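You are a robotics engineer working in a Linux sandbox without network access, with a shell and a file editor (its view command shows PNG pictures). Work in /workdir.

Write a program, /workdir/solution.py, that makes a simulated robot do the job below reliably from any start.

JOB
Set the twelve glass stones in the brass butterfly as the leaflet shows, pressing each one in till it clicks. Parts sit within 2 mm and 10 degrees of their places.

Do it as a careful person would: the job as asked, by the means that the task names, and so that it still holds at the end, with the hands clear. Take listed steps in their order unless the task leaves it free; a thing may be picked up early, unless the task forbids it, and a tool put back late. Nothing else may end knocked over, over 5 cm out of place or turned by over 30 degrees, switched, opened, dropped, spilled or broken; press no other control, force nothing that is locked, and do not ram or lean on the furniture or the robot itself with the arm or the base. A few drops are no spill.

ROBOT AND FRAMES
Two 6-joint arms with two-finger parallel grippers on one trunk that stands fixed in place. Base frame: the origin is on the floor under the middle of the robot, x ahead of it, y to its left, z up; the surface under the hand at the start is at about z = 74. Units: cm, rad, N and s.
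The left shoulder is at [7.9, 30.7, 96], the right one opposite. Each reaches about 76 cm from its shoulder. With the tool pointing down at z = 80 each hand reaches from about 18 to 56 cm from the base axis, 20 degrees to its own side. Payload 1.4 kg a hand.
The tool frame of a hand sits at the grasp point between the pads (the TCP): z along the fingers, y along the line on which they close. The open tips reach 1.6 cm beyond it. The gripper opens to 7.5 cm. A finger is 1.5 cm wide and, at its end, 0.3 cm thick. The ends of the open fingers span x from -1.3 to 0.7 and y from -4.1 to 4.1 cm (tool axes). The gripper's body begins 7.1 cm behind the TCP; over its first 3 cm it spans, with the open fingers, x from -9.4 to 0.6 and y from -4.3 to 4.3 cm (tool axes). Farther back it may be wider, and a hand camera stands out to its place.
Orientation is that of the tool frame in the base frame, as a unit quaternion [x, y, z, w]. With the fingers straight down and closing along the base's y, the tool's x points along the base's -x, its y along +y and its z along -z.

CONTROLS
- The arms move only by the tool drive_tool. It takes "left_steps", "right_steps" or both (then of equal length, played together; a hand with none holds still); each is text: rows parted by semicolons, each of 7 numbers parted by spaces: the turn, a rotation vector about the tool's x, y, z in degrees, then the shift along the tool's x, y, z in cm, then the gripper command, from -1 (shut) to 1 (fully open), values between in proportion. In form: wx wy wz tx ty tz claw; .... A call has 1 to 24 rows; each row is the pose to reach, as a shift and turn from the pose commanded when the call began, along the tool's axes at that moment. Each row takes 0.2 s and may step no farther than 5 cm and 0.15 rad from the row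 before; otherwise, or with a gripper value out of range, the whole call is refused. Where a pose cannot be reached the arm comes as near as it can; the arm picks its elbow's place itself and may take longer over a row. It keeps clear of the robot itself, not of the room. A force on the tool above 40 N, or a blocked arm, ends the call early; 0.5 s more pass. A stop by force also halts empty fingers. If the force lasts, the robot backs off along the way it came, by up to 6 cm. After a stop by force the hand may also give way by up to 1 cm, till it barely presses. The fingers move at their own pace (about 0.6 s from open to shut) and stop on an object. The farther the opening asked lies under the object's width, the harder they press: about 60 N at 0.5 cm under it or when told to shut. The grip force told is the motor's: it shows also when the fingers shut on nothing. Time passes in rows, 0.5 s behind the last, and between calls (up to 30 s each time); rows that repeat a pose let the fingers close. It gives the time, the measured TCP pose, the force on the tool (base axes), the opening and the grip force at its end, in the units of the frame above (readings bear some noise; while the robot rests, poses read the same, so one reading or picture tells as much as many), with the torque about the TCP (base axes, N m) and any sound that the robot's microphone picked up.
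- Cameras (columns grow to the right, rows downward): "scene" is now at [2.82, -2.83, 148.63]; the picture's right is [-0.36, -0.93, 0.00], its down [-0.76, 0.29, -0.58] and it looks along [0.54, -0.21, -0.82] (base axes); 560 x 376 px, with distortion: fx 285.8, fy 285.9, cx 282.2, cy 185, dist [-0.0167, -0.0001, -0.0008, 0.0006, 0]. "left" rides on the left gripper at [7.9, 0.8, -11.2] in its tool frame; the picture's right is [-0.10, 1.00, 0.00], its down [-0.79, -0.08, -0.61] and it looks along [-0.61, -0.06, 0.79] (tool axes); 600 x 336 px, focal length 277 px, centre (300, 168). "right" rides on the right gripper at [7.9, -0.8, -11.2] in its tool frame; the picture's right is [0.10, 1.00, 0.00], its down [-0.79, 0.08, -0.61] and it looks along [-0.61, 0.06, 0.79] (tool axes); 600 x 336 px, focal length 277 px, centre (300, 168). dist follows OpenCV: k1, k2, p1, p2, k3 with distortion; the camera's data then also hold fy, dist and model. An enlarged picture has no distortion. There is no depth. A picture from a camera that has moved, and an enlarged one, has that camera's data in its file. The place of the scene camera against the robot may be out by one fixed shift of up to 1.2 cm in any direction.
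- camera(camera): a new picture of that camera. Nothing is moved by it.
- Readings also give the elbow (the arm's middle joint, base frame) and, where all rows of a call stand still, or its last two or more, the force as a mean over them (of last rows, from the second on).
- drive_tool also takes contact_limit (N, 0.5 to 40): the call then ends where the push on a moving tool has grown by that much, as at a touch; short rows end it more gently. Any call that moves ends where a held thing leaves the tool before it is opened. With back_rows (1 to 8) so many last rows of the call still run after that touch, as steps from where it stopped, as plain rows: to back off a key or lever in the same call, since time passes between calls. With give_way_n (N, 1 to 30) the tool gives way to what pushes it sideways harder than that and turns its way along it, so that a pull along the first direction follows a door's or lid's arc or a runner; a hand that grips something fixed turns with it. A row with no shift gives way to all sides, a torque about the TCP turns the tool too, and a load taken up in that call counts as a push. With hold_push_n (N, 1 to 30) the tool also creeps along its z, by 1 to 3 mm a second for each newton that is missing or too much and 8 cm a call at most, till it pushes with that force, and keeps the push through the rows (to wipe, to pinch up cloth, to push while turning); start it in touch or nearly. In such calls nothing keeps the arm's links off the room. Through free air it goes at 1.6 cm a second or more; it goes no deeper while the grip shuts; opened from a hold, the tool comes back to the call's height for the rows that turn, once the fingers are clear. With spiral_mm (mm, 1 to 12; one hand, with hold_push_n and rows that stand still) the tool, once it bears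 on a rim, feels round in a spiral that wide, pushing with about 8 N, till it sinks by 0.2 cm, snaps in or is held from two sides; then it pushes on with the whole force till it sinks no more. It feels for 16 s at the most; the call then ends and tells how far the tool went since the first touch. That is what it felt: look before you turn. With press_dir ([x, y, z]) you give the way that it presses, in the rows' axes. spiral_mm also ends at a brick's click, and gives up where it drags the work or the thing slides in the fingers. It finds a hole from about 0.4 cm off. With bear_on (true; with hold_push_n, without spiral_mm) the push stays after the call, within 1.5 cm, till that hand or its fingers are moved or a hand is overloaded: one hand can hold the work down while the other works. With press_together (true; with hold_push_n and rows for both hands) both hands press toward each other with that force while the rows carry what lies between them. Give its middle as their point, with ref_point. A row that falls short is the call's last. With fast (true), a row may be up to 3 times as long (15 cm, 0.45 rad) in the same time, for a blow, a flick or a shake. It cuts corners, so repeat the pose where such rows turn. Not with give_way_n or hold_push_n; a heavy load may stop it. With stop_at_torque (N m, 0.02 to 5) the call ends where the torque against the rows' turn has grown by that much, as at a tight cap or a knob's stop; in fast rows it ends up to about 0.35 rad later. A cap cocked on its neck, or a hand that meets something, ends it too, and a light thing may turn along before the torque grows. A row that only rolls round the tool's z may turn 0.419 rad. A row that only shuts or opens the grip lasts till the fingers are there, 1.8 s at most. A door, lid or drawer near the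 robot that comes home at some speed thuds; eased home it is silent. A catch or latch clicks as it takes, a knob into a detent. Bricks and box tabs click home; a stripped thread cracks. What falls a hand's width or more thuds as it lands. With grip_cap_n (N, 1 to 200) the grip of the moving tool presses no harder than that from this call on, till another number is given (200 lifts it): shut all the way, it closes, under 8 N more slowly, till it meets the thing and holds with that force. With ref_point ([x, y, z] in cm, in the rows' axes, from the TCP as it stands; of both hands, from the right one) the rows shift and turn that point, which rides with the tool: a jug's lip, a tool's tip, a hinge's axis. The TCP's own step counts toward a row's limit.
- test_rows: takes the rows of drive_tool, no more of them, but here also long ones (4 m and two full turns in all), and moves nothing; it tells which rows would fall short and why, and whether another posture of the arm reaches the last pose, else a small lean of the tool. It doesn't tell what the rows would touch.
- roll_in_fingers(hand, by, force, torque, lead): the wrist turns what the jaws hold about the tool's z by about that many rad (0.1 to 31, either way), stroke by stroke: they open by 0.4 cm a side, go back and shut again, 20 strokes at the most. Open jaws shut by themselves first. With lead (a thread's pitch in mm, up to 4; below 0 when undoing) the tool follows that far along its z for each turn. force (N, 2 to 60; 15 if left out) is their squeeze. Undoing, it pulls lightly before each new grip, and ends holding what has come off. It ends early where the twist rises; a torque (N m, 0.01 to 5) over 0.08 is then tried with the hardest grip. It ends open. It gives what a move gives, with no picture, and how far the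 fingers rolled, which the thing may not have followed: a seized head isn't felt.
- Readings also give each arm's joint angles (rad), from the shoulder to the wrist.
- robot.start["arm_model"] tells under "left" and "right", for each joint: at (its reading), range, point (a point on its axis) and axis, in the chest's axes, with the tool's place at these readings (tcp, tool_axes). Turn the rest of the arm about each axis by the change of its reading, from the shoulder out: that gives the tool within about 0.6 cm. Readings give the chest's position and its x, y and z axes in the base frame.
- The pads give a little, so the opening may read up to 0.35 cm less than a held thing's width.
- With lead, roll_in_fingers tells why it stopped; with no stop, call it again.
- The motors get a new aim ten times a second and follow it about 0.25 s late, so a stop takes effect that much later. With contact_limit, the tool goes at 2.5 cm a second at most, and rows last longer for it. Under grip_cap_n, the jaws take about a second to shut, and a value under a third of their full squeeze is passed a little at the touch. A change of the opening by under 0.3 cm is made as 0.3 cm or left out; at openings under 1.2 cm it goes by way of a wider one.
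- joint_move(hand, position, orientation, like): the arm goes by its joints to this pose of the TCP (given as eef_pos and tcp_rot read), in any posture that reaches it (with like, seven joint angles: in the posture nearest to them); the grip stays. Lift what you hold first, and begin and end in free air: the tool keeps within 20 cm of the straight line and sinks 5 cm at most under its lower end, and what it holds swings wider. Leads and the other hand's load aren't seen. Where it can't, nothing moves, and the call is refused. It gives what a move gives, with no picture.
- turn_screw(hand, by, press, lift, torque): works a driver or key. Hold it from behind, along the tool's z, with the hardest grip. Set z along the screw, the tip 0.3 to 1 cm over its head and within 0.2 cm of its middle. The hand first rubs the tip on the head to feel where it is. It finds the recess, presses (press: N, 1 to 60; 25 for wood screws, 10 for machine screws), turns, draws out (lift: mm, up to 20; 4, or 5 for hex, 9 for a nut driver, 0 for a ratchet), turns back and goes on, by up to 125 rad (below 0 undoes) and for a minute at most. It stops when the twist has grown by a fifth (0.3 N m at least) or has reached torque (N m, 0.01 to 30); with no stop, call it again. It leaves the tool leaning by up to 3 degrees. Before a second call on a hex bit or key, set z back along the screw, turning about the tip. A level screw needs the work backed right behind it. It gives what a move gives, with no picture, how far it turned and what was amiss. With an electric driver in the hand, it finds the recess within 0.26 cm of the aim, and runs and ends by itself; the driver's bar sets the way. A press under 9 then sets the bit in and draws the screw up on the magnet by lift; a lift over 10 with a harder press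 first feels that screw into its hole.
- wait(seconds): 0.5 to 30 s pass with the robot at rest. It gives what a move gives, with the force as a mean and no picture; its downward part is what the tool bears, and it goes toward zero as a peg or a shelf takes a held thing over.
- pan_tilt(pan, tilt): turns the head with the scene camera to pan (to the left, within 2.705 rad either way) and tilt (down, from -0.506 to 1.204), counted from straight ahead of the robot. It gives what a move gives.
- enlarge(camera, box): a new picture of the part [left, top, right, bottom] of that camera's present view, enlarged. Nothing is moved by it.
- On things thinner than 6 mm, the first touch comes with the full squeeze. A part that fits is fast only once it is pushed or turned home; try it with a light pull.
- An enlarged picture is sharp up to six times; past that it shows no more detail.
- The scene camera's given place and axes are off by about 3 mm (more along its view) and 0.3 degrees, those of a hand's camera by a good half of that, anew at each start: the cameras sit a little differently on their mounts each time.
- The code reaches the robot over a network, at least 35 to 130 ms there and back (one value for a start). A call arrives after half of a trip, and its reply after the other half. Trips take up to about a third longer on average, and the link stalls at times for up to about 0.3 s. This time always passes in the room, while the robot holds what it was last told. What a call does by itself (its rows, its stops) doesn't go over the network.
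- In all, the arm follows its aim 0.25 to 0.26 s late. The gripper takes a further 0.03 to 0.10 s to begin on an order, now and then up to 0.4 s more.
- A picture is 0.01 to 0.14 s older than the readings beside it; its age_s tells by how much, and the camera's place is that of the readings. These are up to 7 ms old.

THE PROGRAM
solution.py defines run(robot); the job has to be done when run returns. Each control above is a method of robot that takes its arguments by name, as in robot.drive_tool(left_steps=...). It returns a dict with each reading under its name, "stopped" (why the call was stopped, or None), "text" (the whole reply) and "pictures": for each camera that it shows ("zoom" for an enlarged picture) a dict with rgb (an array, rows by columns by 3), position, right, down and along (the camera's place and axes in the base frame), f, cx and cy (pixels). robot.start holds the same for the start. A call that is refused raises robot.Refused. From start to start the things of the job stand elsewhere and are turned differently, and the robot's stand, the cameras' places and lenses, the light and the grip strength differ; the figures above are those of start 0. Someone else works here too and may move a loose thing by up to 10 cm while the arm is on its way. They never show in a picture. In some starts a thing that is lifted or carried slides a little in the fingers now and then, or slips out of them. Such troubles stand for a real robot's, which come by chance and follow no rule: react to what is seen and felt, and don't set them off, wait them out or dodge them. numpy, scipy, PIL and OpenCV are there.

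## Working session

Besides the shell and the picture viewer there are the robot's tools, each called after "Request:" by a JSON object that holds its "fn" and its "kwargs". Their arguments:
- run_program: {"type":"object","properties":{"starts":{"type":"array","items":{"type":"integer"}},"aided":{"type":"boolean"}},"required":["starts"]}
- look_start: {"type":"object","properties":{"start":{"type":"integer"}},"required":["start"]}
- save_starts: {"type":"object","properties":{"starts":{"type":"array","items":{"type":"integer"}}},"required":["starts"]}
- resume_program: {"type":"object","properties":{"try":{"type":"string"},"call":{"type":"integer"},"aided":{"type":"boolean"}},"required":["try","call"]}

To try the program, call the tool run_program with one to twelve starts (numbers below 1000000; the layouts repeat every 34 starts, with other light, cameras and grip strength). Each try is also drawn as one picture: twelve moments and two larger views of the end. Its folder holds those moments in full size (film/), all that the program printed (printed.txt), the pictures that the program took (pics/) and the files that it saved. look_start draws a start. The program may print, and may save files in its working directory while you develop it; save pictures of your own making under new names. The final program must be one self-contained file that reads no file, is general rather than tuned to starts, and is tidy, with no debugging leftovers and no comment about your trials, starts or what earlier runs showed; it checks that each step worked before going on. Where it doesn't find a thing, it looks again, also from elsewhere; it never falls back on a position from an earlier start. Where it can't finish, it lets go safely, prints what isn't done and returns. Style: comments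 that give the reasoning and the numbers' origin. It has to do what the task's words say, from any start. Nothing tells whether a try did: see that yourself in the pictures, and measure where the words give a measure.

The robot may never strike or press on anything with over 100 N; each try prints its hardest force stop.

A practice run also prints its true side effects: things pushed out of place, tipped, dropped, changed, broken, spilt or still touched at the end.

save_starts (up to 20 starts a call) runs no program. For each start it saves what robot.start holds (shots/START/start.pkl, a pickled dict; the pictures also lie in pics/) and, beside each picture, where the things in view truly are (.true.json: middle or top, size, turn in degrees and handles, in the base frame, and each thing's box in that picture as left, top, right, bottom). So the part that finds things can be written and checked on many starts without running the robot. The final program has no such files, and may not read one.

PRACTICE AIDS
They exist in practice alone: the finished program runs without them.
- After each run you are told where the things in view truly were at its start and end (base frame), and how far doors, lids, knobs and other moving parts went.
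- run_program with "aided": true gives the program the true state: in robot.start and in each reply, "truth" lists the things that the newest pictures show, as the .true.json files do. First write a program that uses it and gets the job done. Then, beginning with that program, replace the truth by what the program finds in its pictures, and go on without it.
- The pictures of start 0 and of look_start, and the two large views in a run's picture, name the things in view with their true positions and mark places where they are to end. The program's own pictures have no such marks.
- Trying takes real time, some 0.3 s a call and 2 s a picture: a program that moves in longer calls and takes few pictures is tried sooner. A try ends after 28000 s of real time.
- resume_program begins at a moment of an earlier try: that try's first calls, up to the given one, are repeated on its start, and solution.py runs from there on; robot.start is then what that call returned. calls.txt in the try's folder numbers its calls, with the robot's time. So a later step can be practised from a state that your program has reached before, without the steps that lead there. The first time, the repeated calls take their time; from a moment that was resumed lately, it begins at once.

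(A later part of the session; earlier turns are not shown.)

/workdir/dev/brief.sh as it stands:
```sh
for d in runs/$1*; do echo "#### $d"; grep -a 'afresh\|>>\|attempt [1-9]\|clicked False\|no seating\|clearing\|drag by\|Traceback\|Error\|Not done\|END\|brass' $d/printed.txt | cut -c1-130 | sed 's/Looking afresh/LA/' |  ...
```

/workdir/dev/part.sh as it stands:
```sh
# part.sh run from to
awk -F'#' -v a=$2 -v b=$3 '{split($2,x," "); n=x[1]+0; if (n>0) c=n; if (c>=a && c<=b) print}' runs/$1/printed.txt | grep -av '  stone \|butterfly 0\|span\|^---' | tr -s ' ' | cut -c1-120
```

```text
truly, at the start (base frame, cm): brass butterfly middle [55.1, -19.2, 74.3], turned 87.0 degrees; oval purple stone middle [60.9, -2.5, 74.7], turned -29.0 degrees; long black stone middle [40.8, -29.3, 74.7], turned -110.0 degrees; large round blue stone middle [42.6, -21.0, 74.7], turned 157.0 degrees; large round blue stone middle [50.0, -14.4, 75.3], turned 85.0 degrees; square pink stone middle [29.9, 4.4, 75.5], turned 160.0 degrees; square pink stone middle [29.6, -22.0, 75.5], turned -35.0 degrees; medium round red stone middle [55.1, 3.3, 74.7], turned -112.0 degrees; medium round red stone middle [56.1, -3.3, 74.7], turned -149.0 degrees; six-sided green stone middle [55.0, -8.5, 75.0], turned 117.0 degrees; six-sided green stone middle [27.4, -17.3, 75.2], turned 84.0 degrees; small round white stone middle [50.9, -2.7, 74.7], turned -124.0 degrees; small round white stone middle [48.4, -28.0, 75.0], turned -92.0 degrees; brass candle holder middle [38.7, 38.4, 75.6], turned -90.0 degrees; brass candle holder middle [38.7, 33.1, 75.6], turned -90.0 degrees; ladybird figure middle [44.7, 38.4, 77.4], turned -90.0 degrees
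truly, at the end (base frame, cm): brass butterfly middle [54.9, -19.3, 74.3], turned 87.0 degrees; oval purple stone middle [52.7, -19.1, 75.0], turned -93.0 degrees; long black stone middle [57.7, -19.4, 75.0], turned -94.0 degrees; large round blue stone middle [52.0, -13.9, 75.0], turned 154.0 degrees; large round blue stone middle [51.4, -24.3, 75.0], turned 88.0 degrees; square pink stone middle [49.2, -9.6, 75.1], turned 86.0 degrees; square pink stone middle [48.2, -28.2, 75.1], turned -92.0 degrees; medium round red stone middle [53.0, -9.8, 75.0], turned -116.0 degrees; medium round red stone middle [52.0, -28.4, 75.0], turned -161.0 degrees; six-sided green stone middle [58.3, -23.8, 75.0], turned 147.0 degrees; six-sided green stone middle [58.7, -15.0, 75.0], turned 87.0 degrees; small round white stone middle [61.9, -12.8, 75.0], turned -138.0 degrees; small round white stone middle [61.2, -26.4, 75.0], turned -160.0 degrees; pink mailer left front ear middle [31.5, -57.8, 74.1], turned to -0.0 degrees (shut 90.0, open 0.0); pink mailer front wall middle [31.4, -68.0, 74.1], turned to 0.0 degrees (shut 90.0, open 0.0); pink mailer left outer wall middle [39.7, -56.5, 74.1], turned to -0.0 degrees (shut 90.0, open 0.0)
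truly, parts that move: pink mailer left front ear turns from 90 (shut) to 0 (open) degrees: -0 at the start, -0 to -0 on the way, -0 at the end; pink mailer front wall turns from 90 (shut) to 0 (open) degrees: 0 at the start, 0 to 0 on the way, 0 at the end; pink mailer left outer wall turns from 90 (shut) to 0 (open) degrees: -0 at the start, -0 to -0 on the way, -0 at the end; pink mailer left inner wall turns from 90 (shut) to 0 (open) degrees: -0 at the start, -0 to -0 on the way, -0 at the end; pink mailer left wall top turns from 90 (shut) to 0 (open) degrees: -0 at the start, -0 to -0 on the way, -0 at the end
7   sight 327 [0.05 0.03 0.25] [ 0.2 -0.4  0.1]
#567    drift [0.05 0.03 0.13]
#568    settled 0 [ 0.01  0.06 -0.07] yaw -0.0
#569    worked [-0.12  0.01  0.06]
#570    press 10 True [1.6, 0.6, 12.2] [-0.27  0.07 -0.26]
#571   attempt 0 clicked True
#578 butterfly 0.57 730 [ 55.08 -19.2   73.9 ] 87.09601252293454
#588 off home None
All twelve stones are set.
---------------------------------------------------------------------------------------------------------------------------------------------------------------------------------------------------------------------------------------------------------------------------------------------------------------------------------------------------------------------------------------------------------------------------------------------------------------------------------------------------------------------------------------------------------------------------------------------------------------------------------------------------------------------------------------------------------------------------------------------------------------------------------------------------------------------------------------------------------------------------------------------------------------------------------------------------------------------------------------------------------------------------------------------------------------------------------------------------------------------------------------------------------------------------------------------------------------------------------------------------------------------------------------------------------------------------------------------------------------------------------------------------------------------------------------------------------------------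---------------------------------------------------------------------------------------------------------------------------------------------------------------------------------------------------------------------------------------------------------------------------------------------------------------------------------------------------------------------------------------------------------------------------------------------------------------------------------------------------------------------------------------------------------------------------------------------------------------------------------------------------------------------------------------------------------------
END done 12 calls 588 real 965 cpu 99

start 16: the program ran to its end; ended at 980 s after 663 calls; force stops 0; side effects: none; picture: runs/023_start16/film.png
truly, at the start (base frame, cm): brass butterfly middle [61.1, -14.6, 74.3], turned -105.0 degrees; oval purple stone middle [50.0, -36.9, 74.7], turned -78.0 degrees; long black stone middle [60.1, -31.1, 74.7], turned -120.0 degrees; large round blue stone middle [33.3, 12.5, 74.7], turned -145.0 degrees; large round blue stone middle [46.6, -7.7, 75.5], turned 108.0 degrees; square pink stone middle [50.9, -20.2, 75.0], turned 173.0 degrees; square pink stone middle [51.5, 2.8, 74.7], turned 51.0 degrees; medium round red stone middle [38.9, -20.1, 75.5], turned -159.0 degrees; medium round red stone middle [52.9, -31.4, 74.7], turned -69.0 degrees; six-sided green stone middle [46.9, 10.9, 74.7], turned 80.0 degrees; six-sided green stone middle [40.8, -13.2, 75.5], turned -165.0 degrees; small round white stone middle [59.5, 2.4, 74.7], turned -78.0 degrees; small round white stone middle [30.8, -23.1, 74.7], turned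 116.0 degrees; brass candle holder middle [43.7, 17.5, 75.6], turned -90.0 degrees; daisy figure middle [49.7, 17.5, 77.1], turned -90.0 degrees; brass candle holder middle [43.7, 22.8, 75.6], turned -90.0 degrees
truly, at the end (base frame, cm): brass butterfly middle [60.9, -15.7, 74.3], turned -106.0 degrees; oval purple stone middle [63.0, -16.4, 75.0], turned -106.0 degrees; long black stone middle [58.2, -15.0, 75.0], turned -107.0 degrees; large round blue stone middle [62.5, -21.6, 75.0], turned 119.0 degrees; large round blue stone middle [65.4, -11.7, 75.0], turned 73.0 degrees; square pink stone middle [64.2, -26.4, 75.1], turned 164.0 degrees; square pink stone middle [69.5, -8.6, 75.1], turned -16.0 degrees; medium round red stone middle [65.8, -7.5, 75.0], turned -175.0 degrees; medium round red stone middle [60.5, -25.3, 75.0], turned -106.0 degrees; six-sided green stone middle [56.2, -18.9, 75.0], turned -46.0 degrees; six-sided green stone middle [58.7, -10.5, 75.0], turned -167.0 degrees; small round white stone middle [52.5, -20.4, 75.0], turned -174.0 degrees; small round white stone middle [56.4, -7.3, 75.0], turned 73.0 degrees; pink mailer left front ear middle [36.5, -62.8, 74.1], turned to -0.0 degrees (shut 90.0, open 0.0); pink mailer front wall middle [36.4, -73.0, 74.1], turned to 0.0 degrees (shut 90.0, open 0.0); pink mailer left inner wall middle [44.7, -54.6, 74.1], turned to -0.0 degrees (shut 90.0, open 0.0)
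truly, parts that move: pink mailer left inner wall turns from 90 (shut) to 0 (open) degrees: -0 at the start, -0 to -0 on the way, -0 at the end; pink mailer left wall top turns from 90 (shut) to 0 (open) degrees: -0 at the start, -0 to -0 on the way, -0 at the end; pink mailer left outer wall turns from 90 (shut) to 0 (open) degrees: -0 at the start, -0 to -0 on the way, -0 at the end; pink mailer left front ear turns from 90 (shut) to 0 (open) degrees: -0 at the start, -0 to -0 on the way, -0 at the end; pink mailer front wall turns from 90 (shut) to 0 (open) degrees: 0 at the start, 0 to 0 on the way, 0 at the end
42 -0.  ] [-0.  -0.  -1.5]
#645   lag [ 0.67  1.73 -0.  ] [ 0.56  1.39 -1.5 ]
#646   lag [ 0.29  0.66 -0.  ] [ 1.11  2.79 -1.5 ]
#646   lag [ 0.29  0.66 -0.  ] [ 1.11  2.79 -1.5 ]
#646   lag [ 0.29  0.66 -0.  ] [ 1.11  2.79 -1.5 ]
#653 butterfly 0.59 781 [ 61.1  -15.01  73.57] -106.38462907646529
#663 off home [-0.21 -1.13  0.  ]
All twelve stones are set.
-----------------------------------------------------------------------------------------------------------------------------------------------------------------------------------------------------------------------------------------------------------------------------------------------------------------------------------------------------------------------------------------------------------------------------------------------------------------------------------------------------------------------------------------------------------------------------------------------------------------------------------------------------------------------------------------------------------------------------------------------------------------------------------------------------------------------------------------------------------------------------------------------------------------------------------------------------------------------------------------------------------------------------------------------------------------------------------------------------------------------------------------------------------------------------------------------------------------------------------------------------------------------------------------------------------------------------------------------------------------------------------------------------------------------------------------------------------------------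-------------------------------------------------------------------------------------------------------------------------------------------------------------------------------------------------------------------------------------------------------------------------------------------------------------------------------------------------------------------------------------------------------------------------------------------------------------------------------------------------------------------------------------------------------------------------------------------------------------------------------------------------------------------------------------------------------------
END done 12 calls 663 real 1088 cpu 129
```

```bash
cd /workdir && sh dev/brief.sh 023 | sed 's/#[0-9]* no seating inf;//g'
```

```text
#### runs/023_start11
#16 drag by black right cost 0.6;LA: the purple stone is no longer where it was seen.;#370 clearing white;#535 drag by black right cost 0.6;END done 12 calls 571 real 901 cpu 96;
#### runs/023_start12
 >> 64 ["right hand out of reach, approached as far as the arm can: row 11 (row 11: the arm would meet the robot's body; short b;LA: the hand fell short of its way.;LA: the purple stone is not where it was seen.;#127 clearing white;LA: the white stone is not where it was seen.;END done 12 calls 511 real 822 cpu 87;
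#### runs/023_start13
#77 drag by blue right cost 0.6;#104 clearing pink;#183 clearing green;END done 12 calls 536 real 892 cpu 87;
#### runs/023_start14
#52 drag by blue right cost 0.8;#395 attempt 0 clicked False;#408 attempt 1 clicked False;#421 attempt 2 clicked True;#536 drag by blue right cost 0.8;END done 12 calls 565 real 1017 cpu 93;
#### runs/023_start15
#61 attempt 0 clicked False;#74 attempt 1 clicked False;#220 clearing white;#340 clearing green;END done 12 calls 588 real 965 cpu 99;
#### runs/023_start16
#87 drag by green right cost 0.8;LA: the black stone is not where it was seen.;#633 drag by green right cost 0.8;END done 12 calls 663 real 1088 cpu 129;
#### runs/023_start7
END done 12 calls 401 real 674 cpu 67;
#### runs/023_start9
#63 clearing blue;END done 12 calls 472 real 740 cpu 74;
```

Request:
{"fn": "run_program", "kwargs": {"starts": [18,20,21,22,23,24,25,28], "aided": true}}

```text
start 18: the program ran to its end; ended at 680 s after 460 calls; force stops 0; side effects: none; picture: runs/024_start18/film.png
truly, at the start (base frame, cm): brass butterfly middle [44.1, -0.2, 74.3], turned 93.0 degrees; oval purple stone middle [32.6, 6.6, 74.7], turned 82.0 degrees; long black stone middle [38.9, -7.6, 75.3], turned 26.0 degrees; large round blue stone middle [28.9, 14.0, 74.7], turned 126.0 degrees; large round blue stone middle [40.6, -26.8, 74.7], turned -24.0 degrees; square pink stone middle [41.2, 3.4, 75.4], turned -12.0 degrees; square pink stone middle [23.0, 15.5, 74.7], turned -19.0 degrees; medium round red stone middle [26.5, -20.8, 75.5], turned 38.0 degrees; medium round red stone middle [25.0, 6.3, 75.5], turned 57.0 degrees; six-sided green stone middle [43.8, 1.2, 75.2], turned 48.0 degrees; six-sided green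 stone middle [40.6, -17.2, 74.7], turned 47.0 degrees; small round white stone middle [20.0, 7.2, 75.5], turned 104.0 degrees; small round white stone middle [25.5, -36.6, 74.7], turned 142.0 degrees; daisy figure middle [34.7, 22.5, 77.1], turned -90.0 degrees; cream candle middle [40.7, 22.5, 77.9], turned -90.0 degrees; brass candle holder middle [28.7, 22.5, 75.6], turned -90.0 degrees
truly, at the end (base frame, cm): brass butterfly middle [44.0, -0.8, 74.3], turned 92.0 degrees; oval purple stone middle [41.8, -0.9, 75.0], turned 92.0 degrees; long black stone middle [46.8, -0.7, 75.0], turned -87.0 degrees; large round blue stone middle [40.6, 4.2, 75.0], turned 92.0 degrees; large round blue stone middle [41.0, -6.2, 75.0], turned 3.0 degrees; square pink stone middle [38.2, -10.4, 75.1], turned -88.0 degrees; square pink stone middle [37.5, 8.2, 75.1], turned 1.0 degrees; medium round red stone middle [42.0, -10.2, 75.0], turned 25.0 degrees; medium round red stone middle [41.3, 8.4, 75.0], turned 25.0 degrees; six-sided green stone middle [47.8, -5.1, 75.0], turned 92.0 degrees; six-sided green stone middle [47.5, 3.7, 75.0], turned 32.0 degrees; small round white stone middle [51.0, -7.4, 75.0], turned -132.0 degrees; small round white stone middle [50.5, 6.2, 75.0], turned 114.0 degrees; pink mailer left front ear middle [21.5, -57.8, 74.1], turned to -0.0 degrees (shut 90.0, open 0.0); pink mailer left wall top middle [29.7, -53.0, 74.1], turned to -0.0 degrees (shut 90.0, open 0.0); pink mailer left outer wall middle [29.7, -56.5, 74.1], turned to -0.0 degrees (shut 90.0, open 0.0)
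truly, parts that move: pink mailer left outer wall turns from 90 (shut) to 0 (open) degrees: -0 at the start, -0 to -0 on the way, -0 at the end; pink mailer left inner wall turns from 90 (shut) to 0 (open) degrees: -0 at the start, -0 to -0 on the way, -0 at the end; pink mailer front wall turns from 90 (shut) to 0 (open) degrees: 0 at the start, 0 to 0 on the way, 0 at the end; pink mailer left front ear turns from 90 (shut) to 0 (open) degrees: -0 at the start, -0 to -0 on the way, -0 at the end; pink mailer left wall top turns from 90 (shut) to 0 (open) degrees: -0 at the start, -0 to -0 on the way, -0 at the end; pink mailer left back ear turns from 90 (shut) to 0 (open) degrees: 0 at the start, 0 to 0 on the way, 0 at the end
ft [ 0.1  -0.14  0.15]
#438    settled 3 [-0.09 -0.    0.04] yaw -0.2
#439    worked [-0.14 -0.    0.05]
#440    press 10 False [2.5, 1.3, 11.7] [-0.18 -0.14 -0.21]
#441    press 16 True [1.8, 1.1, 18.0] [-0.37 -0.26 -0.53]
#442   attempt 0 clicked True
#450 butterfly 0.7 862 [44.13 -0.81 73.68] 92.34250455675463
#460 off home None
All twelve stones are set.
------------------------------------------------------------------------------------------------------------------------------------------------------------------------------------------------------------------------------------------------------------------------------------------------------------------------------------------------------------------------------------------------------------------------------------------------------------------------------------------------------------------------------------------------------------------------------------------------------------------------------------------------------------------------------------------------------------------------------------------------------------------------------------------------------------------------------------------------------------------------------------------------------------------------------------------------------------------------------------------------------------------------------------------------------------------------------------------------------------------------------------------------------------------------------------------------------------------------------------------------------------------------------------------------------------------------------------------------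------------------------------------------------------------------------------------------------------------------------------------------------------------------------------------------------------------------------------------------------------------------------------------------------------------------------------------------------------------------------------------------------------------------------------------------------------------------------------------------------------------------------------------------------------------------------------------------------------------------------------------------------------------------------------------------------------------------------------------------------------------------------------------------------------------------------------------
END done 12 calls 460 real 709 cpu 83

start 20: the program ran to its end; ended at 751 s after 502 calls; force stops 0; side effects: none; picture: runs/024_start20/film.png
truly, at the start (base frame, cm): brass butterfly middle [45.0, -16.6, 74.3], turned -87.0 degrees; oval purple stone middle [38.2, 6.5, 74.7], turned -24.0 degrees; long black stone middle [43.0, -5.6, 74.7], turned 159.0 degrees; large round blue stone middle [25.1, -3.8, 75.5], turned -152.0 degrees; large round blue stone middle [35.4, -29.2, 74.7], turned 89.0 degrees; square pink stone middle [48.9, -39.6, 74.7], turned 169.0 degrees; square pink stone middle [35.5, -1.4, 74.7], turned 86.0 degrees; medium round red stone middle [33.0, 7.9, 74.7], turned -166.0 degrees; medium round red stone middle [34.6, -17.6, 74.7], turned -24.0 degrees; six-sided green stone middle [41.5, -14.4, 75.3], turned 67.0 degrees; six-sided green stone middle [23.4, -35.6, 74.7], turned -102.0 degrees; small round white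 stone middle [50.6, -14.4, 74.7], turned -26.0 degrees; small round white stone middle [39.7, -19.6, 75.0], turned 37.0 degrees; daisy figure middle [34.7, 17.5, 77.1], turned -90.0 degrees; brass candle holder middle [28.7, 17.5, 75.6], turned -90.0 degrees; cream candle middle [40.7, 17.5, 77.9], turned -90.0 degrees
truly, at the end (base frame, cm): brass butterfly middle [44.5, -16.9, 74.3], turned -88.0 degrees; oval purple stone middle [46.7, -16.9, 75.0], turned -88.0 degrees; long black stone middle [41.7, -17.0, 75.0], turned 93.0 degrees; large round blue stone middle [47.9, -22.0, 75.0], turned 137.0 degrees; large round blue stone middle [47.5, -11.6, 75.0], turned 115.0 degrees; square pink stone middle [51.0, -26.0, 75.1], turned -177.0 degrees; square pink stone middle [50.3, -7.4, 75.1], turned 2.0 degrees; medium round red stone middle [47.2, -26.1, 75.0], turned 160.0 degrees; medium round red stone middle [46.5, -7.6, 75.0], turned -20.0 degrees; six-sided green stone middle [40.7, -12.7, 75.0], turned 32.0 degrees; six-sided green stone middle [41.0, -21.5, 75.0], turned -148.0 degrees; small round white stone middle [38.0, -24.0, 75.0], turned -42.0 degrees; small round white stone middle [37.5, -10.4, 75.0], turned 46.0 degrees; pink mailer left front ear middle [21.5, -62.8, 74.1], turned to -0.0 degrees (shut 90.0, open 0.0); pink mailer left inner wall middle [29.7, -54.6, 74.1], turned to -0.0 degrees (shut 90.0, open 0.0); pink mailer left wall top middle [29.7, -58.0, 74.1], turned to -0.0 degrees (shut 90.0, open 0.0)
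truly, parts that move: pink mailer left inner wall turns from 90 (shut) to 0 (open) degrees: -0 at the start, -0 to -0 on the way, -0 at the end; pink mailer left wall top turns from 90 (shut) to 0 (open) degrees: -0 at the start, -0 to -0 on the way, -0 at the end; pink mailer left outer wall turns from 90 (shut) to 0 (open) degrees: -0 at the start, -0 to -0 on the way, -0 at the end; pink mailer left front ear turns from 90 (shut) to 0 (open) degrees: -0 at the start, -0 to -0 on the way, -0 at the end; pink mailer left lid wing turns from 90 (shut) to 0 (open) degrees: 0 at the start, 0 to 0 on the way, 0 at the end
79   sight 570 [0.03 0.04 0.12] [-0.1 -0.1  0.1]
#479    drift [0.03 0.04 0.14]
#483    settled 3 [0.02 0.04 0.  ] yaw -0.1
#484    worked [-0.32 -0.01  0.06]
#485    press 10 True [-0.9, 0.8, 11.1] [-0.44  0.01 -0.14]
#486   attempt 0 clicked True
#492 butterfly 0.58 868 [ 43.73 -17.69  73.02] -87.86062577222168
#502 off home None
All twelve stones are set.
------------------------------------------------------------------------------------------------------------------------------------------------------------------------------------------------------------------------------------------------------------------------------------------------------------------------------------------------------------------------------------------------------------------------------------------------------------------------------------------------------------------------------------------------------------------------------------------------------------------------------------------------------------------------------------------------------------------------------------------------------------------------------------------------------------------------------------------------------------------------------------------------------------------------------------------------------------------------------------------------------------------------------------------------------------------------------------------------------------------------------------------------------------------------------------------------------------------------------------------------------------------------------------------------------------------------------------------------------------------------------------------------------------------------------------------------------------------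------------------------------------------------------------------------------------------------------------------------------------------------------------------------------------------------------------------------------------------------------------------------------------------------------------------------------------------------------------------------------------------------------------------------------------------------------------------------------------------------------------------------------------------------------------------------------------------------------------------------------------------------------------------------------------------------------------------
END done 12 calls 502 real 774 cpu 82

start 21: the program ran to its end; ended at 1101 s after 744 calls; force stops 0; side effects: none; picture: runs/024_start21/film.png
truly, at the start (base frame, cm): brass butterfly middle [59.0, -13.1, 74.3], turned -88.0 degrees; oval purple stone middle [44.2, -23.9, 75.2], turned -65.0 degrees; long black stone middle [49.7, -1.0, 74.7], turned -85.0 degrees; large round blue stone middle [33.6, -19.6, 75.5], turned -124.0 degrees; large round blue stone middle [39.5, -12.5, 75.5], turned 155.0 degrees; square pink stone middle [33.1, -37.8, 74.7], turned 155.0 degrees; square pink stone middle [39.7, 6.5, 75.2], turned -52.0 degrees; medium round red stone middle [38.6, -7.0, 75.5], turned -164.0 degrees; medium round red stone middle [61.2, -27.6, 74.7], turned -98.0 degrees; six-sided green stone middle [59.6, 7.8, 74.7], turned -51.0 degrees; six-sided green stone middle [47.9, -11.6, 74.7], turned 56.0 degrees; small round white stone middle [55.3, -33.5, 74.7], turned -81.0 degrees; small round white stone middle [52.9, 5.0, 74.7],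 turned 88.0 degrees; brass candle holder middle [43.7, 17.5, 75.6], turned -90.0 degrees; brass candle holder middle [43.7, 22.8, 75.6], turned -90.0 degrees; daisy figure middle [49.7, 17.5, 77.1], turned -90.0 degrees
truly, at the end (base frame, cm): brass butterfly middle [58.9, -14.2, 74.3], turned -89.0 degrees; oval purple stone middle [61.1, -14.2, 75.0], turned -90.0 degrees; long black stone middle [56.1, -14.2, 75.0], turned -90.0 degrees; large round blue stone middle [62.1, -19.3, 75.0], turned -157.0 degrees; large round blue stone middle [62.0, -8.9, 75.0], turned 135.0 degrees; square pink stone middle [65.1, -23.4, 75.1], turned -179.0 degrees; square pink stone middle [65.0, -4.8, 75.1], turned -180.0 degrees; medium round red stone middle [61.2, -4.9, 75.0], turned 180.0 degrees; medium round red stone middle [61.3, -23.5, 75.0], turned -112.0 degrees; six-sided green stone middle [55.3, -18.6, 75.0], turned -148.0 degrees; six-sided green stone middle [55.2, -9.8, 75.0], turned 30.0 degrees; small round white stone middle [52.2, -21.0, 75.0], turned -89.0 degrees; small round white stone middle [52.1, -7.4, 75.0], turned 46.0 degrees; pink mailer left front ear middle [36.5, -62.8, 74.1], turned to -0.0 degrees (shut 90.0, open 0.0); pink mailer front wall middle [36.4, -73.0, 74.1], turned to 0.0 degrees (shut 90.0, open 0.0); pink mailer left inner wall middle [44.7, -54.6, 74.1], turned to -0.0 degrees (shut 90.0, open 0.0)
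truly, parts that move: pink mailer left front ear turns from 90 (shut) to 0 (open) degrees: -0 at the start, -0 to -0 on the way, -0 at the end; pink mailer left inner wall turns from 90 (shut) to 0 (open) degrees: -0 at the start, -0 to -0 on the way, -0 at the end; pink mailer left wall top turns from 90 (shut) to 0 (open) degrees: -0 at the start, -0 to -0 on the way, -0 at the end; pink mailer front wall turns from 90 (shut) to 0 (open) degrees: 0 at the start, 0 to 0 on the way, 0 at the end
.51 -0.  ] [-0.  -0.  -1.5]
#726   lag [ 0.73  2.   -0.  ] [ 0.55  1.39 -1.5 ]
#727   lag [ 0.16  0.62 -0.  ] [ 1.07  2.8  -1.5 ]
#727   lag [ 0.16  0.62 -0.  ] [ 1.07  2.8  -1.5 ]
#727   lag [ 0.16  0.62 -0.  ] [ 1.07  2.8  -1.5 ]
#734 butterfly 0.62 824 [ 59.66 -14.28  73.12] -89.74115445759098
#744 off home [-0.16 -1.08  0.  ]
All twelve stones are set.
--------------------------------------------------------------------------------------------------------------------------------------------------------------------------------------------------------------------------------------------------------------------------------------------------------------------------------------------------------------------------------------------------------------------------------------------------------------------------------------------------------------------------------------------------------------------------------------------------------------------------------------------------------------------------------------------------------------------------------------------------------------------------------------------------------------------------------------------------------------------------------------------------------------------------------------------------------------------------------------------------------------------------------------------------------------------------------------------------------------------------------------------------------------------------------------------------------------------------------------------------------------------------------------------------------------------------------------------------------------------------------------------------------------------------------------------------------------------------------------------------------------------------------------------------------------------------------------------------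----------------------------------------------------------------------------------------------------------------------------------------------------------------------------------------------------------------------------------------------------------------------------------------------------------------------------------------------------------------------------------------------------------------------------------------------------------------------------------------------------------------------------------------------------------------------------------
END done 12 calls 744 real 1109 cpu 135

start 22: the program ran to its end; ended at 875 s after 600 calls; force stops 0; side effects: none; picture: runs/024_start22/film.png
truly, at the start (base frame, cm): brass butterfly middle [48.8, -15.5, 74.3], turned -88.0 degrees; oval purple stone middle [41.7, -21.0, 75.3], turned -105.0 degrees; long black stone middle [52.0, -6.0, 75.4], turned 11.0 degrees; large round blue stone middle [31.6, -14.9, 75.5], turned -179.0 degrees; large round blue stone middle [50.8, -42.9, 74.7], turned -95.0 degrees; square pink stone middle [41.4, -38.1, 74.7], turned -175.0 degrees; square pink stone middle [23.0, -25.5, 75.2], turned 62.0 degrees; medium round red stone middle [48.6, -30.3, 74.7], turned -163.0 degrees; medium round red stone middle [47.6, -15.6, 75.4], turned -65.0 degrees; six-sided green stone middle [46.2, 3.7, 74.7], turned 9.0 degrees; six-sided green stone middle [53.9, -15.6, 75.0], turned -173.0 degrees; small round white stone middle [31.6, 4.6, 74.7], turned 114.0 degrees; small round white stone middle [22.2, -7.9, 74.7], turned -42.0 degrees; beige bead board middle [29.7, -18.0, 74.4], turned -90.0 degrees; brass candle holder middle [33.7, 12.5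, 75.6], turned -90.0 degrees; daisy figure middle [39.7, 12.5, 77.1], turned -90.0 degrees
truly, at the end (base frame, cm): brass butterfly middle [48.2, -15.6, 74.3], turned -89.0 degrees; oval purple stone middle [50.4, -15.5, 75.0], turned -88.0 degrees; long black stone middle [45.4, -15.6, 75.0], turned -89.0 degrees; large round blue stone middle [51.3, -10.3, 75.0], turned 159.0 degrees; large round blue stone middle [51.5, -20.7, 75.0], turned -66.0 degrees; square pink stone middle [54.2, -6.2, 75.1], turned -180.0 degrees; square pink stone middle [54.6, -24.7, 75.1], turned 1.0 degrees; medium round red stone middle [50.4, -6.2, 75.0], turned -134.0 degrees; medium round red stone middle [50.8, -24.8, 75.0], turned -66.0 degrees; six-sided green stone middle [44.5, -11.2, 75.0], turned 31.0 degrees; six-sided green stone middle [44.7, -20.0, 75.0], turned -150.0 degrees; small round white stone middle [41.3, -8.9, 75.0], turned 91.0 degrees; small round white stone middle [41.6, -22.5, 75.0], turned -44.0 degrees; pink mailer left front ear middle [26.5, -67.8, 74.1], turned to -0.0 degrees (shut 90.0, open 0.0); pink mailer left inner wall middle [34.7, -59.6, 74.1], turned to -0.0 degrees (shut 90.0, open 0.0); pink mailer left wall top middle [34.7, -63.0, 74.1], turned to -0.0 degrees (shut 90.0, open 0.0)
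truly, parts that move: pink mailer left inner wall turns from 90 (shut) to 0 (open) degrees: -0 at the start, -0 to -0 on the way, -0 at the end; pink mailer left wall top turns from 90 (shut) to 0 (open) degrees: -0 at the start, -0 to -0 on the way, -0 at the end; pink mailer left outer wall turns from 90 (shut) to 0 (open) degrees: -0 at the start, -0 to -0 on the way, -0 at the end; pink mailer left front ear turns from 90 (shut) to 0 (open) degrees: -0 at the start, -0 to -0 on the way, -0 at the end; pink mailer left lid wing turns from 90 (shut) to 0 (open) degrees: 0 at the start, 0 to 0 on the way, 0 at the end
.12 0.09 0.02]
#580    settled 3 [-0.06 -0.    0.03] yaw -0.1
#581    worked [-0.04  0.19  0.04]
#582    press 10 False [-2.6, 0.0, 10.7] [ 0.15  0.08 -0.19]
#583    press 16 True [-0.7, -0.8, 16.0] [ 0.18  0.17 -0.34]
#584   attempt 0 clicked True
#590 butterfly 0.69 853 [ 48.89 -16.08  73.26] -88.86401406440574
#600 off home None
All twelve stones are set.
------------------------------------------------------------------------------------------------------------------------------------------------------------------------------------------------------------------------------------------------------------------------------------------------------------------------------------------------------------------------------------------------------------------------------------------------------------------------------------------------------------------------------------------------------------------------------------------------------------------------------------------------------------------------------------------------------------------------------------------------------------------------------------------------------------------------------------------------------------------------------------------------------------------------------------------------------------------------------------------------------------------------------------------------------------------------------------------------------------------------------------------------------------------------------------------------------------------------------------------------------------------------------------------------------------------------------------------------------------------------------------------------------------------------------------------------------------------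------------------------------------------------------------------------------------------------------------------------------------------------------------------------------------------------------------------------------------------------------------------------------------------------------------------------------------------------------------------------------------------------------------------------------------------------------------------------------------------------------------------------------------------------------------------------------------------------------------------------------------------------------------------------------------------------------------------
END done 12 calls 600 real 925 cpu 96

start 23: the program ran to its end; ended at 944 s after 616 calls; force stops 0; side effects: none; picture: runs/024_start23/film.png
truly, at the start (base frame, cm): brass butterfly middle [58.6, -13.0, 74.3], turned -90.0 degrees; oval purple stone middle [48.7, 4.3, 74.7], turned 159.0 degrees; long black stone middle [51.3, -18.1, 75.3], turned -8.0 degrees; large round blue stone middle [44.3, -21.3, 75.5], turned 11.0 degrees; large round blue stone middle [32.8, 0.1, 75.1], turned 120.0 degrees; square pink stone middle [52.9, 2.4, 74.7], turned -42.0 degrees; square pink stone middle [53.6, -29.0, 74.7], turned -180.0 degrees; medium round red stone middle [32.1, -17.7, 74.7], turned 73.0 degrees; medium round red stone middle [40.0, -23.3, 75.5], turned -70.0 degrees; six-sided green stone middle [58.7, -3.5, 75.0], turned -18.0 degrees; six-sided green stone middle [43.4, -37.1, 74.7], turned 169.0 degrees; small round white stone middle [50.3, -32.8, 74.7], turned 173.0 degrees; small round white stone middle [58.4, 3.5, 74.7], turned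 139.0 degrees; beige bead board middle [39.7, -13.0, 74.4], turned -90.0 degrees; brass candle holder middle [43.7, 17.5, 75.6], turned -90.0 degrees; brass candle holder middle [43.7, 22.8, 75.6], turned -90.0 degrees
truly, at the end (base frame, cm): brass butterfly middle [58.5, -13.6, 74.3], turned -91.0 degrees; oval purple stone middle [60.7, -13.6, 75.0], turned 89.0 degrees; long black stone middle [55.7, -13.5, 75.0], turned -92.0 degrees; large round blue stone middle [61.8, -8.4, 75.0], turned -1.0 degrees; large round blue stone middle [61.5, -18.8, 75.0], turned -46.0 degrees; square pink stone middle [64.9, -4.4, 75.1], turned -91.0 degrees; square pink stone middle [64.4, -23.0, 75.1], turned 179.0 degrees; medium round red stone middle [60.6, -22.9, 75.0], turned 44.0 degrees; medium round red stone middle [61.1, -4.3, 75.0], turned -69.0 degrees; six-sided green stone middle [54.9, -9.1, 75.0], turned -31.0 degrees; six-sided green stone middle [54.8, -17.9, 75.0], turned 149.0 degrees; small round white stone middle [51.9, -6.6, 75.0], turned 177.0 degrees; small round white stone middle [51.6, -20.2, 75.0], turned 66.0 degrees; pink mailer left front ear middle [36.5, -62.8, 74.1], turned to -0.0 degrees (shut 90.0, open 0.0); pink mailer front wall middle [36.4, -73.0, 74.1], turned to 0.0 degrees (shut 90.0, open 0.0); pink mailer left inner wall middle [44.7, -54.6, 74.1], turned to -0.0 degrees (shut 90.0, open 0.0)
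truly, parts that move: pink mailer left front ear turns from 90 (shut) to 0 (open) degrees: -0 at the start, -0 to -0 on the way, -0 at the end; pink mailer left inner wall turns from 90 (shut) to 0 (open) degrees: -0 at the start, -0 to -0 on the way, -0 at the end; pink mailer front wall turns from 90 (shut) to 0 (open) degrees: 0 at the start, 0 to 0 on the way, 0 at the end; pink mailer left wall top turns from 90 (shut) to 0 (open) degrees: -0 at the start, -0 to -0 on the way, -0 at the end
 2.03 -0.  ] [-0.  -0.  -1.5]
#597   lag [ 0.49  1.89 -0.  ] [ 0.4   1.44 -1.5 ]
#598   lag [ 0.28  0.79 -0.  ] [ 0.78  2.9  -1.5 ]
#599   lag [ 0.24  0.17 -0.  ] [ 1.06  3.68 -1.5 ]
#599   lag [ 0.24  0.17 -0.  ] [ 1.06  3.68 -1.5 ]
#606 butterfly 0.54 721 [ 58.41 -13.83  73.42] -91.0502349448058
#616 off home [-0.14 -0.54 -0.  ]
All twelve stones are set.
-------------------------------------------------------------------------------------------------------------------------------------------------------------------------------------------------------------------------------------------------------------------------------------------------------------------------------------------------------------------------------------------------------------------------------------------------------------------------------------------------------------------------------------------------------------------------------------------------------------------------------------------------------------------------------------------------------------------------------------------------------------------------------------------------------------------------------------------------------------------------------------------------------------------------------------------------------------------------------------------------------------------------------------------------------------------------------------------------------------------------------------------------------------------------------------------------------------------------------------------------------------------------------------------------------------------------------------------------------------------------------------------------------------------------------------------------------------------------------------------------------------------------------------------------------------------------------------------------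-----------------------------------------------------------------------------------------------------------------------------------------------------------------------------------------------------------------------------------------------------------------------------------------------------------------------------------------------------------------------------------------------------------------------------------------------------------------------------------------------------------------------------------------------------------------------------------
END done 12 calls 616 real 935 cpu 104

start 24: the program ran to its end; ended at 794 s after 529 calls; force stops 0; side effects: none; picture: runs/024_start24/film.png
truly, at the start (base frame, cm): brass butterfly middle [49.8, 0.5, 74.3], turned -89.0 degrees; oval purple stone middle [45.1, -7.9, 75.0], turned -21.0 degrees; long black stone middle [30.6, 8.8, 75.5], turned -54.0 degrees; large round blue stone middle [48.6, 8.3, 75.0], turned -133.0 degrees; large round blue stone middle [24.5, -20.9, 75.2], turned -142.0 degrees; square pink stone middle [41.8, 9.1, 75.0], turned 114.0 degrees; square pink stone middle [46.2, -3.9, 75.3], turned -73.0 degrees; medium round red stone middle [22.5, -7.2, 74.7], turned -174.0 degrees; medium round red stone middle [51.8, -22.4, 74.7], turned -150.0 degrees; six-sided green stone middle [34.0, 17.4, 74.7], turned -76.0 degrees; six-sided green stone middle [42.4, -25.3, 74.7], turned -160.0 degrees; small round white stone middle [50.8, 21.3, 74.7], turned -64.0 degrees; small round white stone middle [47.7, 1.3, 75.4], turned -98.0 degrees; daisy figure middle [39.7, 27.5, 77.1], turned -90.0 degrees; brass candle holder middle [33.7, 27.5, 75.6],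 turned -90.0 degrees; cream candle middle [45.7, 27.5, 77.9], turned -90.0 degrees
truly, at the end (base frame, cm): brass butterfly middle [49.2, 0.1, 74.3], turned -88.0 degrees; oval purple stone middle [51.3, 0.1, 75.0], turned -88.0 degrees; long black stone middle [46.3, 0.0, 75.0], turned -89.0 degrees; large round blue stone middle [52.2, 5.4, 75.0], turned -134.0 degrees; large round blue stone middle [52.5, -5.0, 75.0], turned -178.0 degrees; square pink stone middle [55.1, 9.5, 75.1], turned -180.0 degrees; square pink stone middle [55.6, -9.1, 75.1], turned -178.0 degrees; medium round red stone middle [51.8, -9.2, 75.0], turned -177.0 degrees; medium round red stone middle [51.3, 9.4, 75.0], turned -134.0 degrees; six-sided green stone middle [45.4, 4.4, 75.0], turned -89.0 degrees; six-sided green stone middle [45.7, -4.4, 75.0], turned -148.0 degrees; small round white stone middle [42.6, -6.9, 75.0], turned -133.0 degrees; small round white stone middle [42.2, 6.7, 75.0], turned -66.0 degrees; pink mailer left front ear middle [26.5, -52.8, 74.1], turned to -0.0 degrees (shut 90.0, open 0.0); pink mailer front wall middle [26.4, -63.0, 74.1], turned to 0.0 degrees (shut 90.0, open 0.0); pink mailer left outer wall middle [34.7, -51.5, 74.1], turned to -0.0 degrees (shut 90.0, open 0.0)
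truly, parts that move: pink mailer left front ear turns from 90 (shut) to 0 (open) degrees: -0 at the start, -0 to -0 on the way, -0 at the end; pink mailer left outer wall turns from 90 (shut) to 0 (open) degrees: -0 at the start, -0 to -0 on the way, -0 at the end; pink mailer front wall turns from 90 (shut) to 0 (open) degrees: 0 at the start, 0 to 0 on the way, 0 at the end; pink mailer left wall top turns from 90 (shut) to 0 (open) degrees: -0 at the start, -0 to -0 on the way, -0 at the end; pink mailer left inner wall turns from 90 (shut) to 0 (open) degrees: -0 at the start, -0 to -0 on the way, -0 at the end
ft [0.08 0.07 0.18]
#508    settled 1 [ 0.02 -0.03  0.1 ] yaw 0.3
#509    worked [-0.07  0.26 -0.01]
#510    press 10 False [-3.7, 2.6, 11.2] [-0.07  0.38 -0.25]
#511    press 16 True [-1.6, 1.9, 15.4] [-0.25  0.34 -0.52]
#512   attempt 0 clicked True
#519 butterfly 0.64 818 [49.09  0.37 73.91] -88.02742975138966
#529 off home None
All twelve stones are set.
---------------------------------------------------------------------------------------------------------------------------------------------------------------------------------------------------------------------------------------------------------------------------------------------------------------------------------------------------------------------------------------------------------------------------------------------------------------------------------------------------------------------------------------------------------------------------------------------------------------------------------------------------------------------------------------------------------------------------------------------------------------------------------------------------------------------------------------------------------------------------------------------------------------------------------------------------------------------------------------------------------------------------------------------------------------------------------------------------------------------------------------------------------------------------------------------------------------------------------------------------------------------------------------------------------------------------------------------------------------------------------------------------------------------------------------------------------------------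---------------------------------------------------------------------------------------------------------------------------------------------------------------------------------------------------------------------------------------------------------------------------------------------------------------------------------------------------------------------------------------------------------------------------------------------------------------------------------------------------------------------------------------------------------------------------------------------------------------------------------------------------------------------------------------------------------------
END done 12 calls 529 real 785 cpu 91

start 25: the program ran to its end; ended at 916 s after 575 calls; force stops 0; side effects: none; picture: runs/024_start25/film.png
truly, at the start (base frame, cm): brass butterfly middle [58.3, -13.8, 74.3], turned 91.0 degrees; oval purple stone middle [44.2, -17.2, 75.5], turned 116.0 degrees; long black stone middle [46.6, 8.9, 74.7], turned 167.0 degrees; large round blue stone middle [32.7, 7.0, 75.1], turned -15.0 degrees; large round blue stone middle [32.7, -13.1, 75.3], turned -102.0 degrees; square pink stone middle [60.4, -12.5, 75.3], turned 25.0 degrees; square pink stone middle [49.0, -18.6, 74.7], turned 26.0 degrees; medium round red stone middle [52.3, 7.1, 74.7], turned 101.0 degrees; six-sided green stone middle [45.5, 17.0, 74.7], turned 68.0 degrees; six-sided green stone middle [35.0, -27.3, 74.7], turned -161.0 degrees; small round white stone middle [53.9, 11.0, 74.7], turned 117.0 degrees; brass candle holder middle [43.7, 27.5, 75.6], turned -90.0 degrees; daisy figure middle [49.7, 27.5, 77.1], turned -90.0 degrees; beige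 bead board middle [39.4, -5.0, 74.4], turned -91.0 degrees; brass candle holder middle [43.7, 32.8, 75.6], turned -90.0 degrees; fir figure middle [49.7, 32.8, 77.5], turned -90.0 degrees
truly, at the end (base frame, cm): brass butterfly middle [55.7, -15.7, 74.3], turned 94.0 degrees; oval purple stone middle [53.5, -15.9, 75.0], turned 94.0 degrees; long black stone middle [58.5, -15.5, 75.0], turned 94.0 degrees; large round blue stone middle [52.1, -10.7, 75.0], turned -154.0 degrees; large round blue stone middle [52.8, -21.1, 75.0], turned 4.0 degrees; square pink stone middle [50.1, -25.4, 75.1], turned 4.0 degrees; square pink stone middle [48.8, -6.9, 75.1], turned 3.0 degrees; medium round red stone middle [52.6, -6.6, 75.0], turned 92.0 degrees; medium round red stone middle [53.9, -25.2, 75.0], turned 26.0 degrees; six-sided green stone middle [59.0, -11.1, 75.0], turned 33.0 degrees; six-sided green stone middle [59.6, -19.8, 75.0], turned -146.0 degrees; small round white stone middle [62.8, -22.0, 75.0], turned -153.0 degrees; small round white stone middle [61.9, -8.5, 75.0], turned 93.0 degrees; pink mailer left front ear middle [36.5, -52.8, 74.1], turned to -0.0 degrees (shut 90.0, open 0.0); pink mailer front wall middle [36.4, -63.0, 74.1], turned to 0.0 degrees (shut 90.0, open 0.0); pink mailer right front ear middle [36.5, -73.3, 74.1], turned to -0.0 degrees (shut 90.0, open 0.0)
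truly, parts that move: pink mailer left front ear turns from 90 (shut) to 0 (open) degrees: -0 at the start, -0 to -0 on the way, -0 at the end; pink mailer front wall turns from 90 (shut) to 0 (open) degrees: 0 at the start, 0 to 0 on the way, 0 at the end; pink mailer left outer wall turns from 90 (shut) to 0 (open) degrees: -0 at the start, -0 to -0 on the way, -0 at the end; pink mailer right front ear turns from 90 (shut) to 0 (open) degrees: -0 at the start, -0 to -0 on the way, -0 at the end; pink mailer left inner wall turns from 90 (shut) to 0 (open) degrees: -0 at the start, -0 to -0 on the way, -0 at the end; pink mailer left wall top turns from 90 (shut) to 0 (open) degrees: -0 at the start, -0 to -0 on the way, -0 at the end; pink mailer left lid wing turns from 90 (shut) to 0 (open) degrees: 0 at the start, 0 to 0 on the way, 0 at the end; pink mailer left back ear turns from 90 (shut) to 0 (open) degrees: 0 at the start, 0 to 0 on the way, 0 at the end
.07  0.21] [ 0.3 -0.3  0.2]
#553    drift [-0.05  0.07  0.11]
#555    settled 1 [-0.05  0.   -0.02] yaw -0.2
#556    worked [-0.24  0.14  0.06]
#557    press 10 True [-1.2, -0.2, 11.8] [-0.45  0.02 -0.27]
#558   attempt 0 clicked True
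#565 butterfly 0.64 773 [ 55.32 -16.25  73.93] 94.02994674953763
#575 off home [-2.71 -1.96 -0.  ]
All twelve stones are set.
------------------------------------------------------------------------------------------------------------------------------------------------------------------------------------------------------------------------------------------------------------------------------------------------------------------------------------------------------------------------------------------------------------------------------------------------------------------------------------------------------------------------------------------------------------------------------------------------------------------------------------------------------------------------------------------------------------------------------------------------------------------------------------------------------------------------------------------------------------------------------------------------------------------------------------------------------------------------------------------------------------------------------------------------------------------------------------------------------------------------------------------------------------------------------------------------------------------------------------------------------------------------------------------------------------------------------------------------------------------------------------------------------------------------------------------------------------------------------------------------------------------------------------------------------------------------------------------------------------------------------------------------------------------------------------------------------------------------------------------------------------------------------------------------------------------------------------------------------------------------------------------------------------------------------------------------------------------------------------------------------------------------------------------------------------------------------------------------------------------------------------------------------------------------------------
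END done 12 calls 575 real 894 cpu 99

start 28: the program ran to its end; ended at 845 s after 570 calls; force stops 0; side effects: none; picture: runs/024_start28/film.png
truly, at the start (base frame, cm): brass butterfly middle [55.0, -17.9, 74.3], turned -78.0 degrees; oval purple stone middle [29.4, -36.0, 74.7], turned 34.0 degrees; long black stone middle [31.7, 17.8, 74.7], turned 15.0 degrees; large round blue stone middle [50.7, -18.1, 75.4], turned -81.0 degrees; large round blue stone middle [40.2, -5.5, 75.5], turned -95.0 degrees; square pink stone middle [59.4, 13.0, 74.7], turned 20.0 degrees; square pink stone middle [28.9, -18.8, 75.5], turned 125.0 degrees; medium round red stone middle [56.3, 3.6, 74.7], turned -126.0 degrees; medium round red stone middle [50.4, 0.7, 74.7], turned -106.0 degrees; six-sided green stone middle [27.0, 18.4, 74.7], turned 159.0 degrees; six-sided green stone middle [53.9, -12.7, 75.0], turned -18.0 degrees; small round white stone middle [41.3, -29.4, 74.7], turned -17.0 degrees; small round white stone middle [39.4, 15.4, 74.7], turned -41.0 degrees; brass candle holder middle [38.7, 38.4, 75.6], turned -90.0 degrees; ladybird figure middle [44.7, 38.4, 77.4], turned -90.0 degrees; beige bead board middle [34.7, -8.0, 74.4], turned -90.0 degrees
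truly, at the end (base frame, cm): brass butterfly middle [54.6, -17.9, 74.3], turned -81.0 degrees; oval purple stone middle [56.8, -17.6, 75.0], turned 99.0 degrees; long black stone middle [51.8, -18.3, 75.0], turned -82.0 degrees; large round blue stone middle [57.0, -12.3, 75.0], turned -82.0 degrees; large round blue stone middle [58.5, -22.6, 75.0], turned -126.0 degrees; square pink stone middle [59.3, -7.8, 75.1], turned -81.0 degrees; square pink stone middle [62.1, -26.2, 75.1], turned 10.0 degrees; medium round red stone middle [58.3, -26.8, 75.0], turned 166.0 degrees; medium round red stone middle [55.6, -8.4, 75.0], turned -126.0 degrees; six-sided green stone middle [51.7, -22.8, 75.0], turned 39.0 degrees; six-sided green stone middle [50.4, -14.1, 75.0], turned -22.0 degrees; small round white stone middle [46.9, -12.2, 75.0], turned 9.0 degrees; small round white stone middle [49.0, -25.6, 75.0], turned -104.0 degrees; pink mailer left front ear middle [31.5, -57.8, 74.1], turned to -0.0 degrees (shut 90.0, open 0.0); pink mailer front wall middle [31.4, -68.0, 74.1], turned to 0.0 degrees (shut 90.0, open 0.0); pink mailer left outer wall middle [39.7, -56.5, 74.1], turned to -0.0 degrees (shut 90.0, open 0.0)
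truly, parts that move: pink mailer left front ear turns from 90 (shut) to 0 (open) degrees: -0 at the start, -0 to -0 on the way, -0 at the end; pink mailer front wall turns from 90 (shut) to 0 (open) degrees: 0 at the start, 0 to 0 on the way, 0 at the end; pink mailer left wall top turns from 90 (shut) to 0 (open) degrees: -0 at the start, -0 to -0 on the way, -0 at the end; pink mailer left inner wall turns from 90 (shut) to 0 (open) degrees: -0 at the start, -0 to -0 on the way, -0 at the end; pink mailer left outer wall turns from 90 (shut) to 0 (open) degrees: -0 at the start, -0 to -0 on the way, -0 at the end
rift [0.05 0.04 0.09]
#549    settled 4 [0.04 0.13 0.  ] yaw -0.0
#550    worked [-0.21  0.13  0.11]
#551    press 10 False [0.2, 0.5, 12.8] [-0.35  0.09 -0.05]
#552    press 16 True [0.0, 0.2, 18.7] [-0.59  0.02 -0.32]
#553   attempt 0 clicked True
#560 butterfly 0.6 744 [ 53.93 -17.67  74.09] -81.45385173173138
#570 off home None
All twelve stones are set.
---------------------------------------------------------------------------------------------------------------------------------------------------------------------------------------------------------------------------------------------------------------------------------------------------------------------------------------------------------------------------------------------------------------------------------------------------------------------------------------------------------------------------------------------------------------------------------------------------------------------------------------------------------------------------------------------------------------------------------------------------------------------------------------------------------------------------------------------------------------------------------------------------------------------------------------------------------------------------------------------------------------------------------------------------------------------------------------------------------------------------------------------------------------------------------------------------------------------------------------------------------------------------------------------------------------------------------------------------------------------------------------------------------------------------------------------------------------------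---------------------------------------------------------------------------------------------------------------------------------------------------------------------------------------------------------------------------------------------------------------------------------------------------------------------------------------------------------------------------------------------------------------------------------------------------------------------------------------------------------------------------------------------------------------------------------------------------------------------------------------------------------------------------------------------------------------
END done 12 calls 570 real 839 cpu 95
```

```bash
cd /workdir && sh dev/brief.sh 024 | sed 's/#[0-9]* no seating inf;//g'; echo; sh dev/part.sh 023_start12 45 110 | cut -c1-220
```

```text
#### runs/024_start18
#17 clearing green;#81 clearing pink;END done 12 calls 460 real 709 cpu 83;
#### runs/024_start20
#16 clearing green;#53 clearing white;#105 attempt 0 clicked False;#115 attempt 1 clicked True;END done 12 calls 502 real 774 cpu 82;
#### runs/024_start21
#93 drag by black right cost 0.7;#180 attempt 0 clicked False;#193 attempt 1 clicked False;#208 attempt 2 clicked False; >> 325 ['stopped in row 24 (right hand): the held thing left the tool; the commanded pose is now the measured one'];LA: stopped in row 24 (right hand): the held thing left the tool; the commanded pose is now the measured one.;#716 drag by black right cost 0.7;END done 12 calls 744 real 1109 cpu 135;
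#### runs/024_start22
#16 clearing red;#84 clearing green;LA: the fingers did not take the purple stone squarely.;#281 attempt 0 clicked False;#296 attempt 1 clicked False;#309 attempt 2 clicked False;#326 attempt 3 clicked False;#344 attempt 4 clicked False;LA: the white stone is not where it was seen.;END done 12 calls 600 real 925 cpu 96;
#### runs/024_start23
#99 drag by black right cost 0.7;#586 drag by black right cost 0.7;END done 12 calls 616 real 935 cpu 104;
#### runs/024_start24
#16 clearing white;#48 clearing pink;LA: the blue stone is not where it was seen.;END done 12 calls 529 real 785 cpu 91;
#### runs/024_start25
#46 drag by blue right cost 0.6;#73 clearing pink;END done 12 calls 575 real 894 cpu 99;
#### runs/024_start28
#15 clearing blue;#109 clearing green;#475 attempt 0 clicked False;#487 attempt 1 clicked True;END done 12 calls 570 real 839 cpu 95;

#47 held [0. 0. 0.] rot [0. 0. 0.] score 1.40
#47 sight 933 [ 0.02 -0.08 0.06] [ 0.3 0. -0.1]
#47 lead 200 slope 0.15 doubt 0.25
#50 sight 954 [ 0.05 -0. 0.14] [ 0.3 -0.2 -0. ]
#50 drift [ 0.04 -0. 0.08]
#51 settled 0 [ 0.04 0.04 -0.03] yaw -0.0
#52 worked [-0.21 -0.04 0.27]
#53 press 10 False [-2.8, -1.5, 12.6] [-0.28 -0.21 0.12]
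#54 press 16 True [0.8, 0.2, 18.8] [-0.39 -0.22 -0.05]
#55 attempt 0 clicked True
#58 == bezel 1 purple
#62 found purple [ 22.47 -22.86 74.69] tilt 125 score 0.29 rival 0.40 TRUE [ 21.3 -21.4 74.7] 0
 >> 64 ["right hand out of reach, approached as far as the arm can: row 11 (row 11: the arm would meet the robot's body;
Looking afresh: the hand fell short of its way.
#81 found purple [ 22.61 -22.86 74.29] tilt 92 score 0.18 rival 0.40 TRUE [ 21.3 -21.4 74.7] 0
Looking afresh: the purple stone is not where it was seen.
#97 found purple [ 20.78 -21.23 74.29] tilt 0 score 1.05 rival 0.66 TRUE [ 21.3 -21.4 74.7] 0
#98 grasp cost 1.5 lean -12 q [0.42 0.43 2.38 0.55 0.06 0.13] width 1.6
#100 settled 0 [ 0.26 -0.01 0.14] yaw 0.3
#101 again [-0.12 -0.05 0.05] tilt 0 score 0.86 colour 0.95
#106 settled 4 [ 0.05 -0.01 0. ] yaw 0.1
#107 width 1.44 [-0.05 -0.01 -0. ]
#109 held [ 0.06 0. -0.12] rot [-0. 0. 0.] score 1.44
#109 seating cost 1.1 lean -11 q [0.26 0.97 1.27 0.86 0.2 1.69]
```

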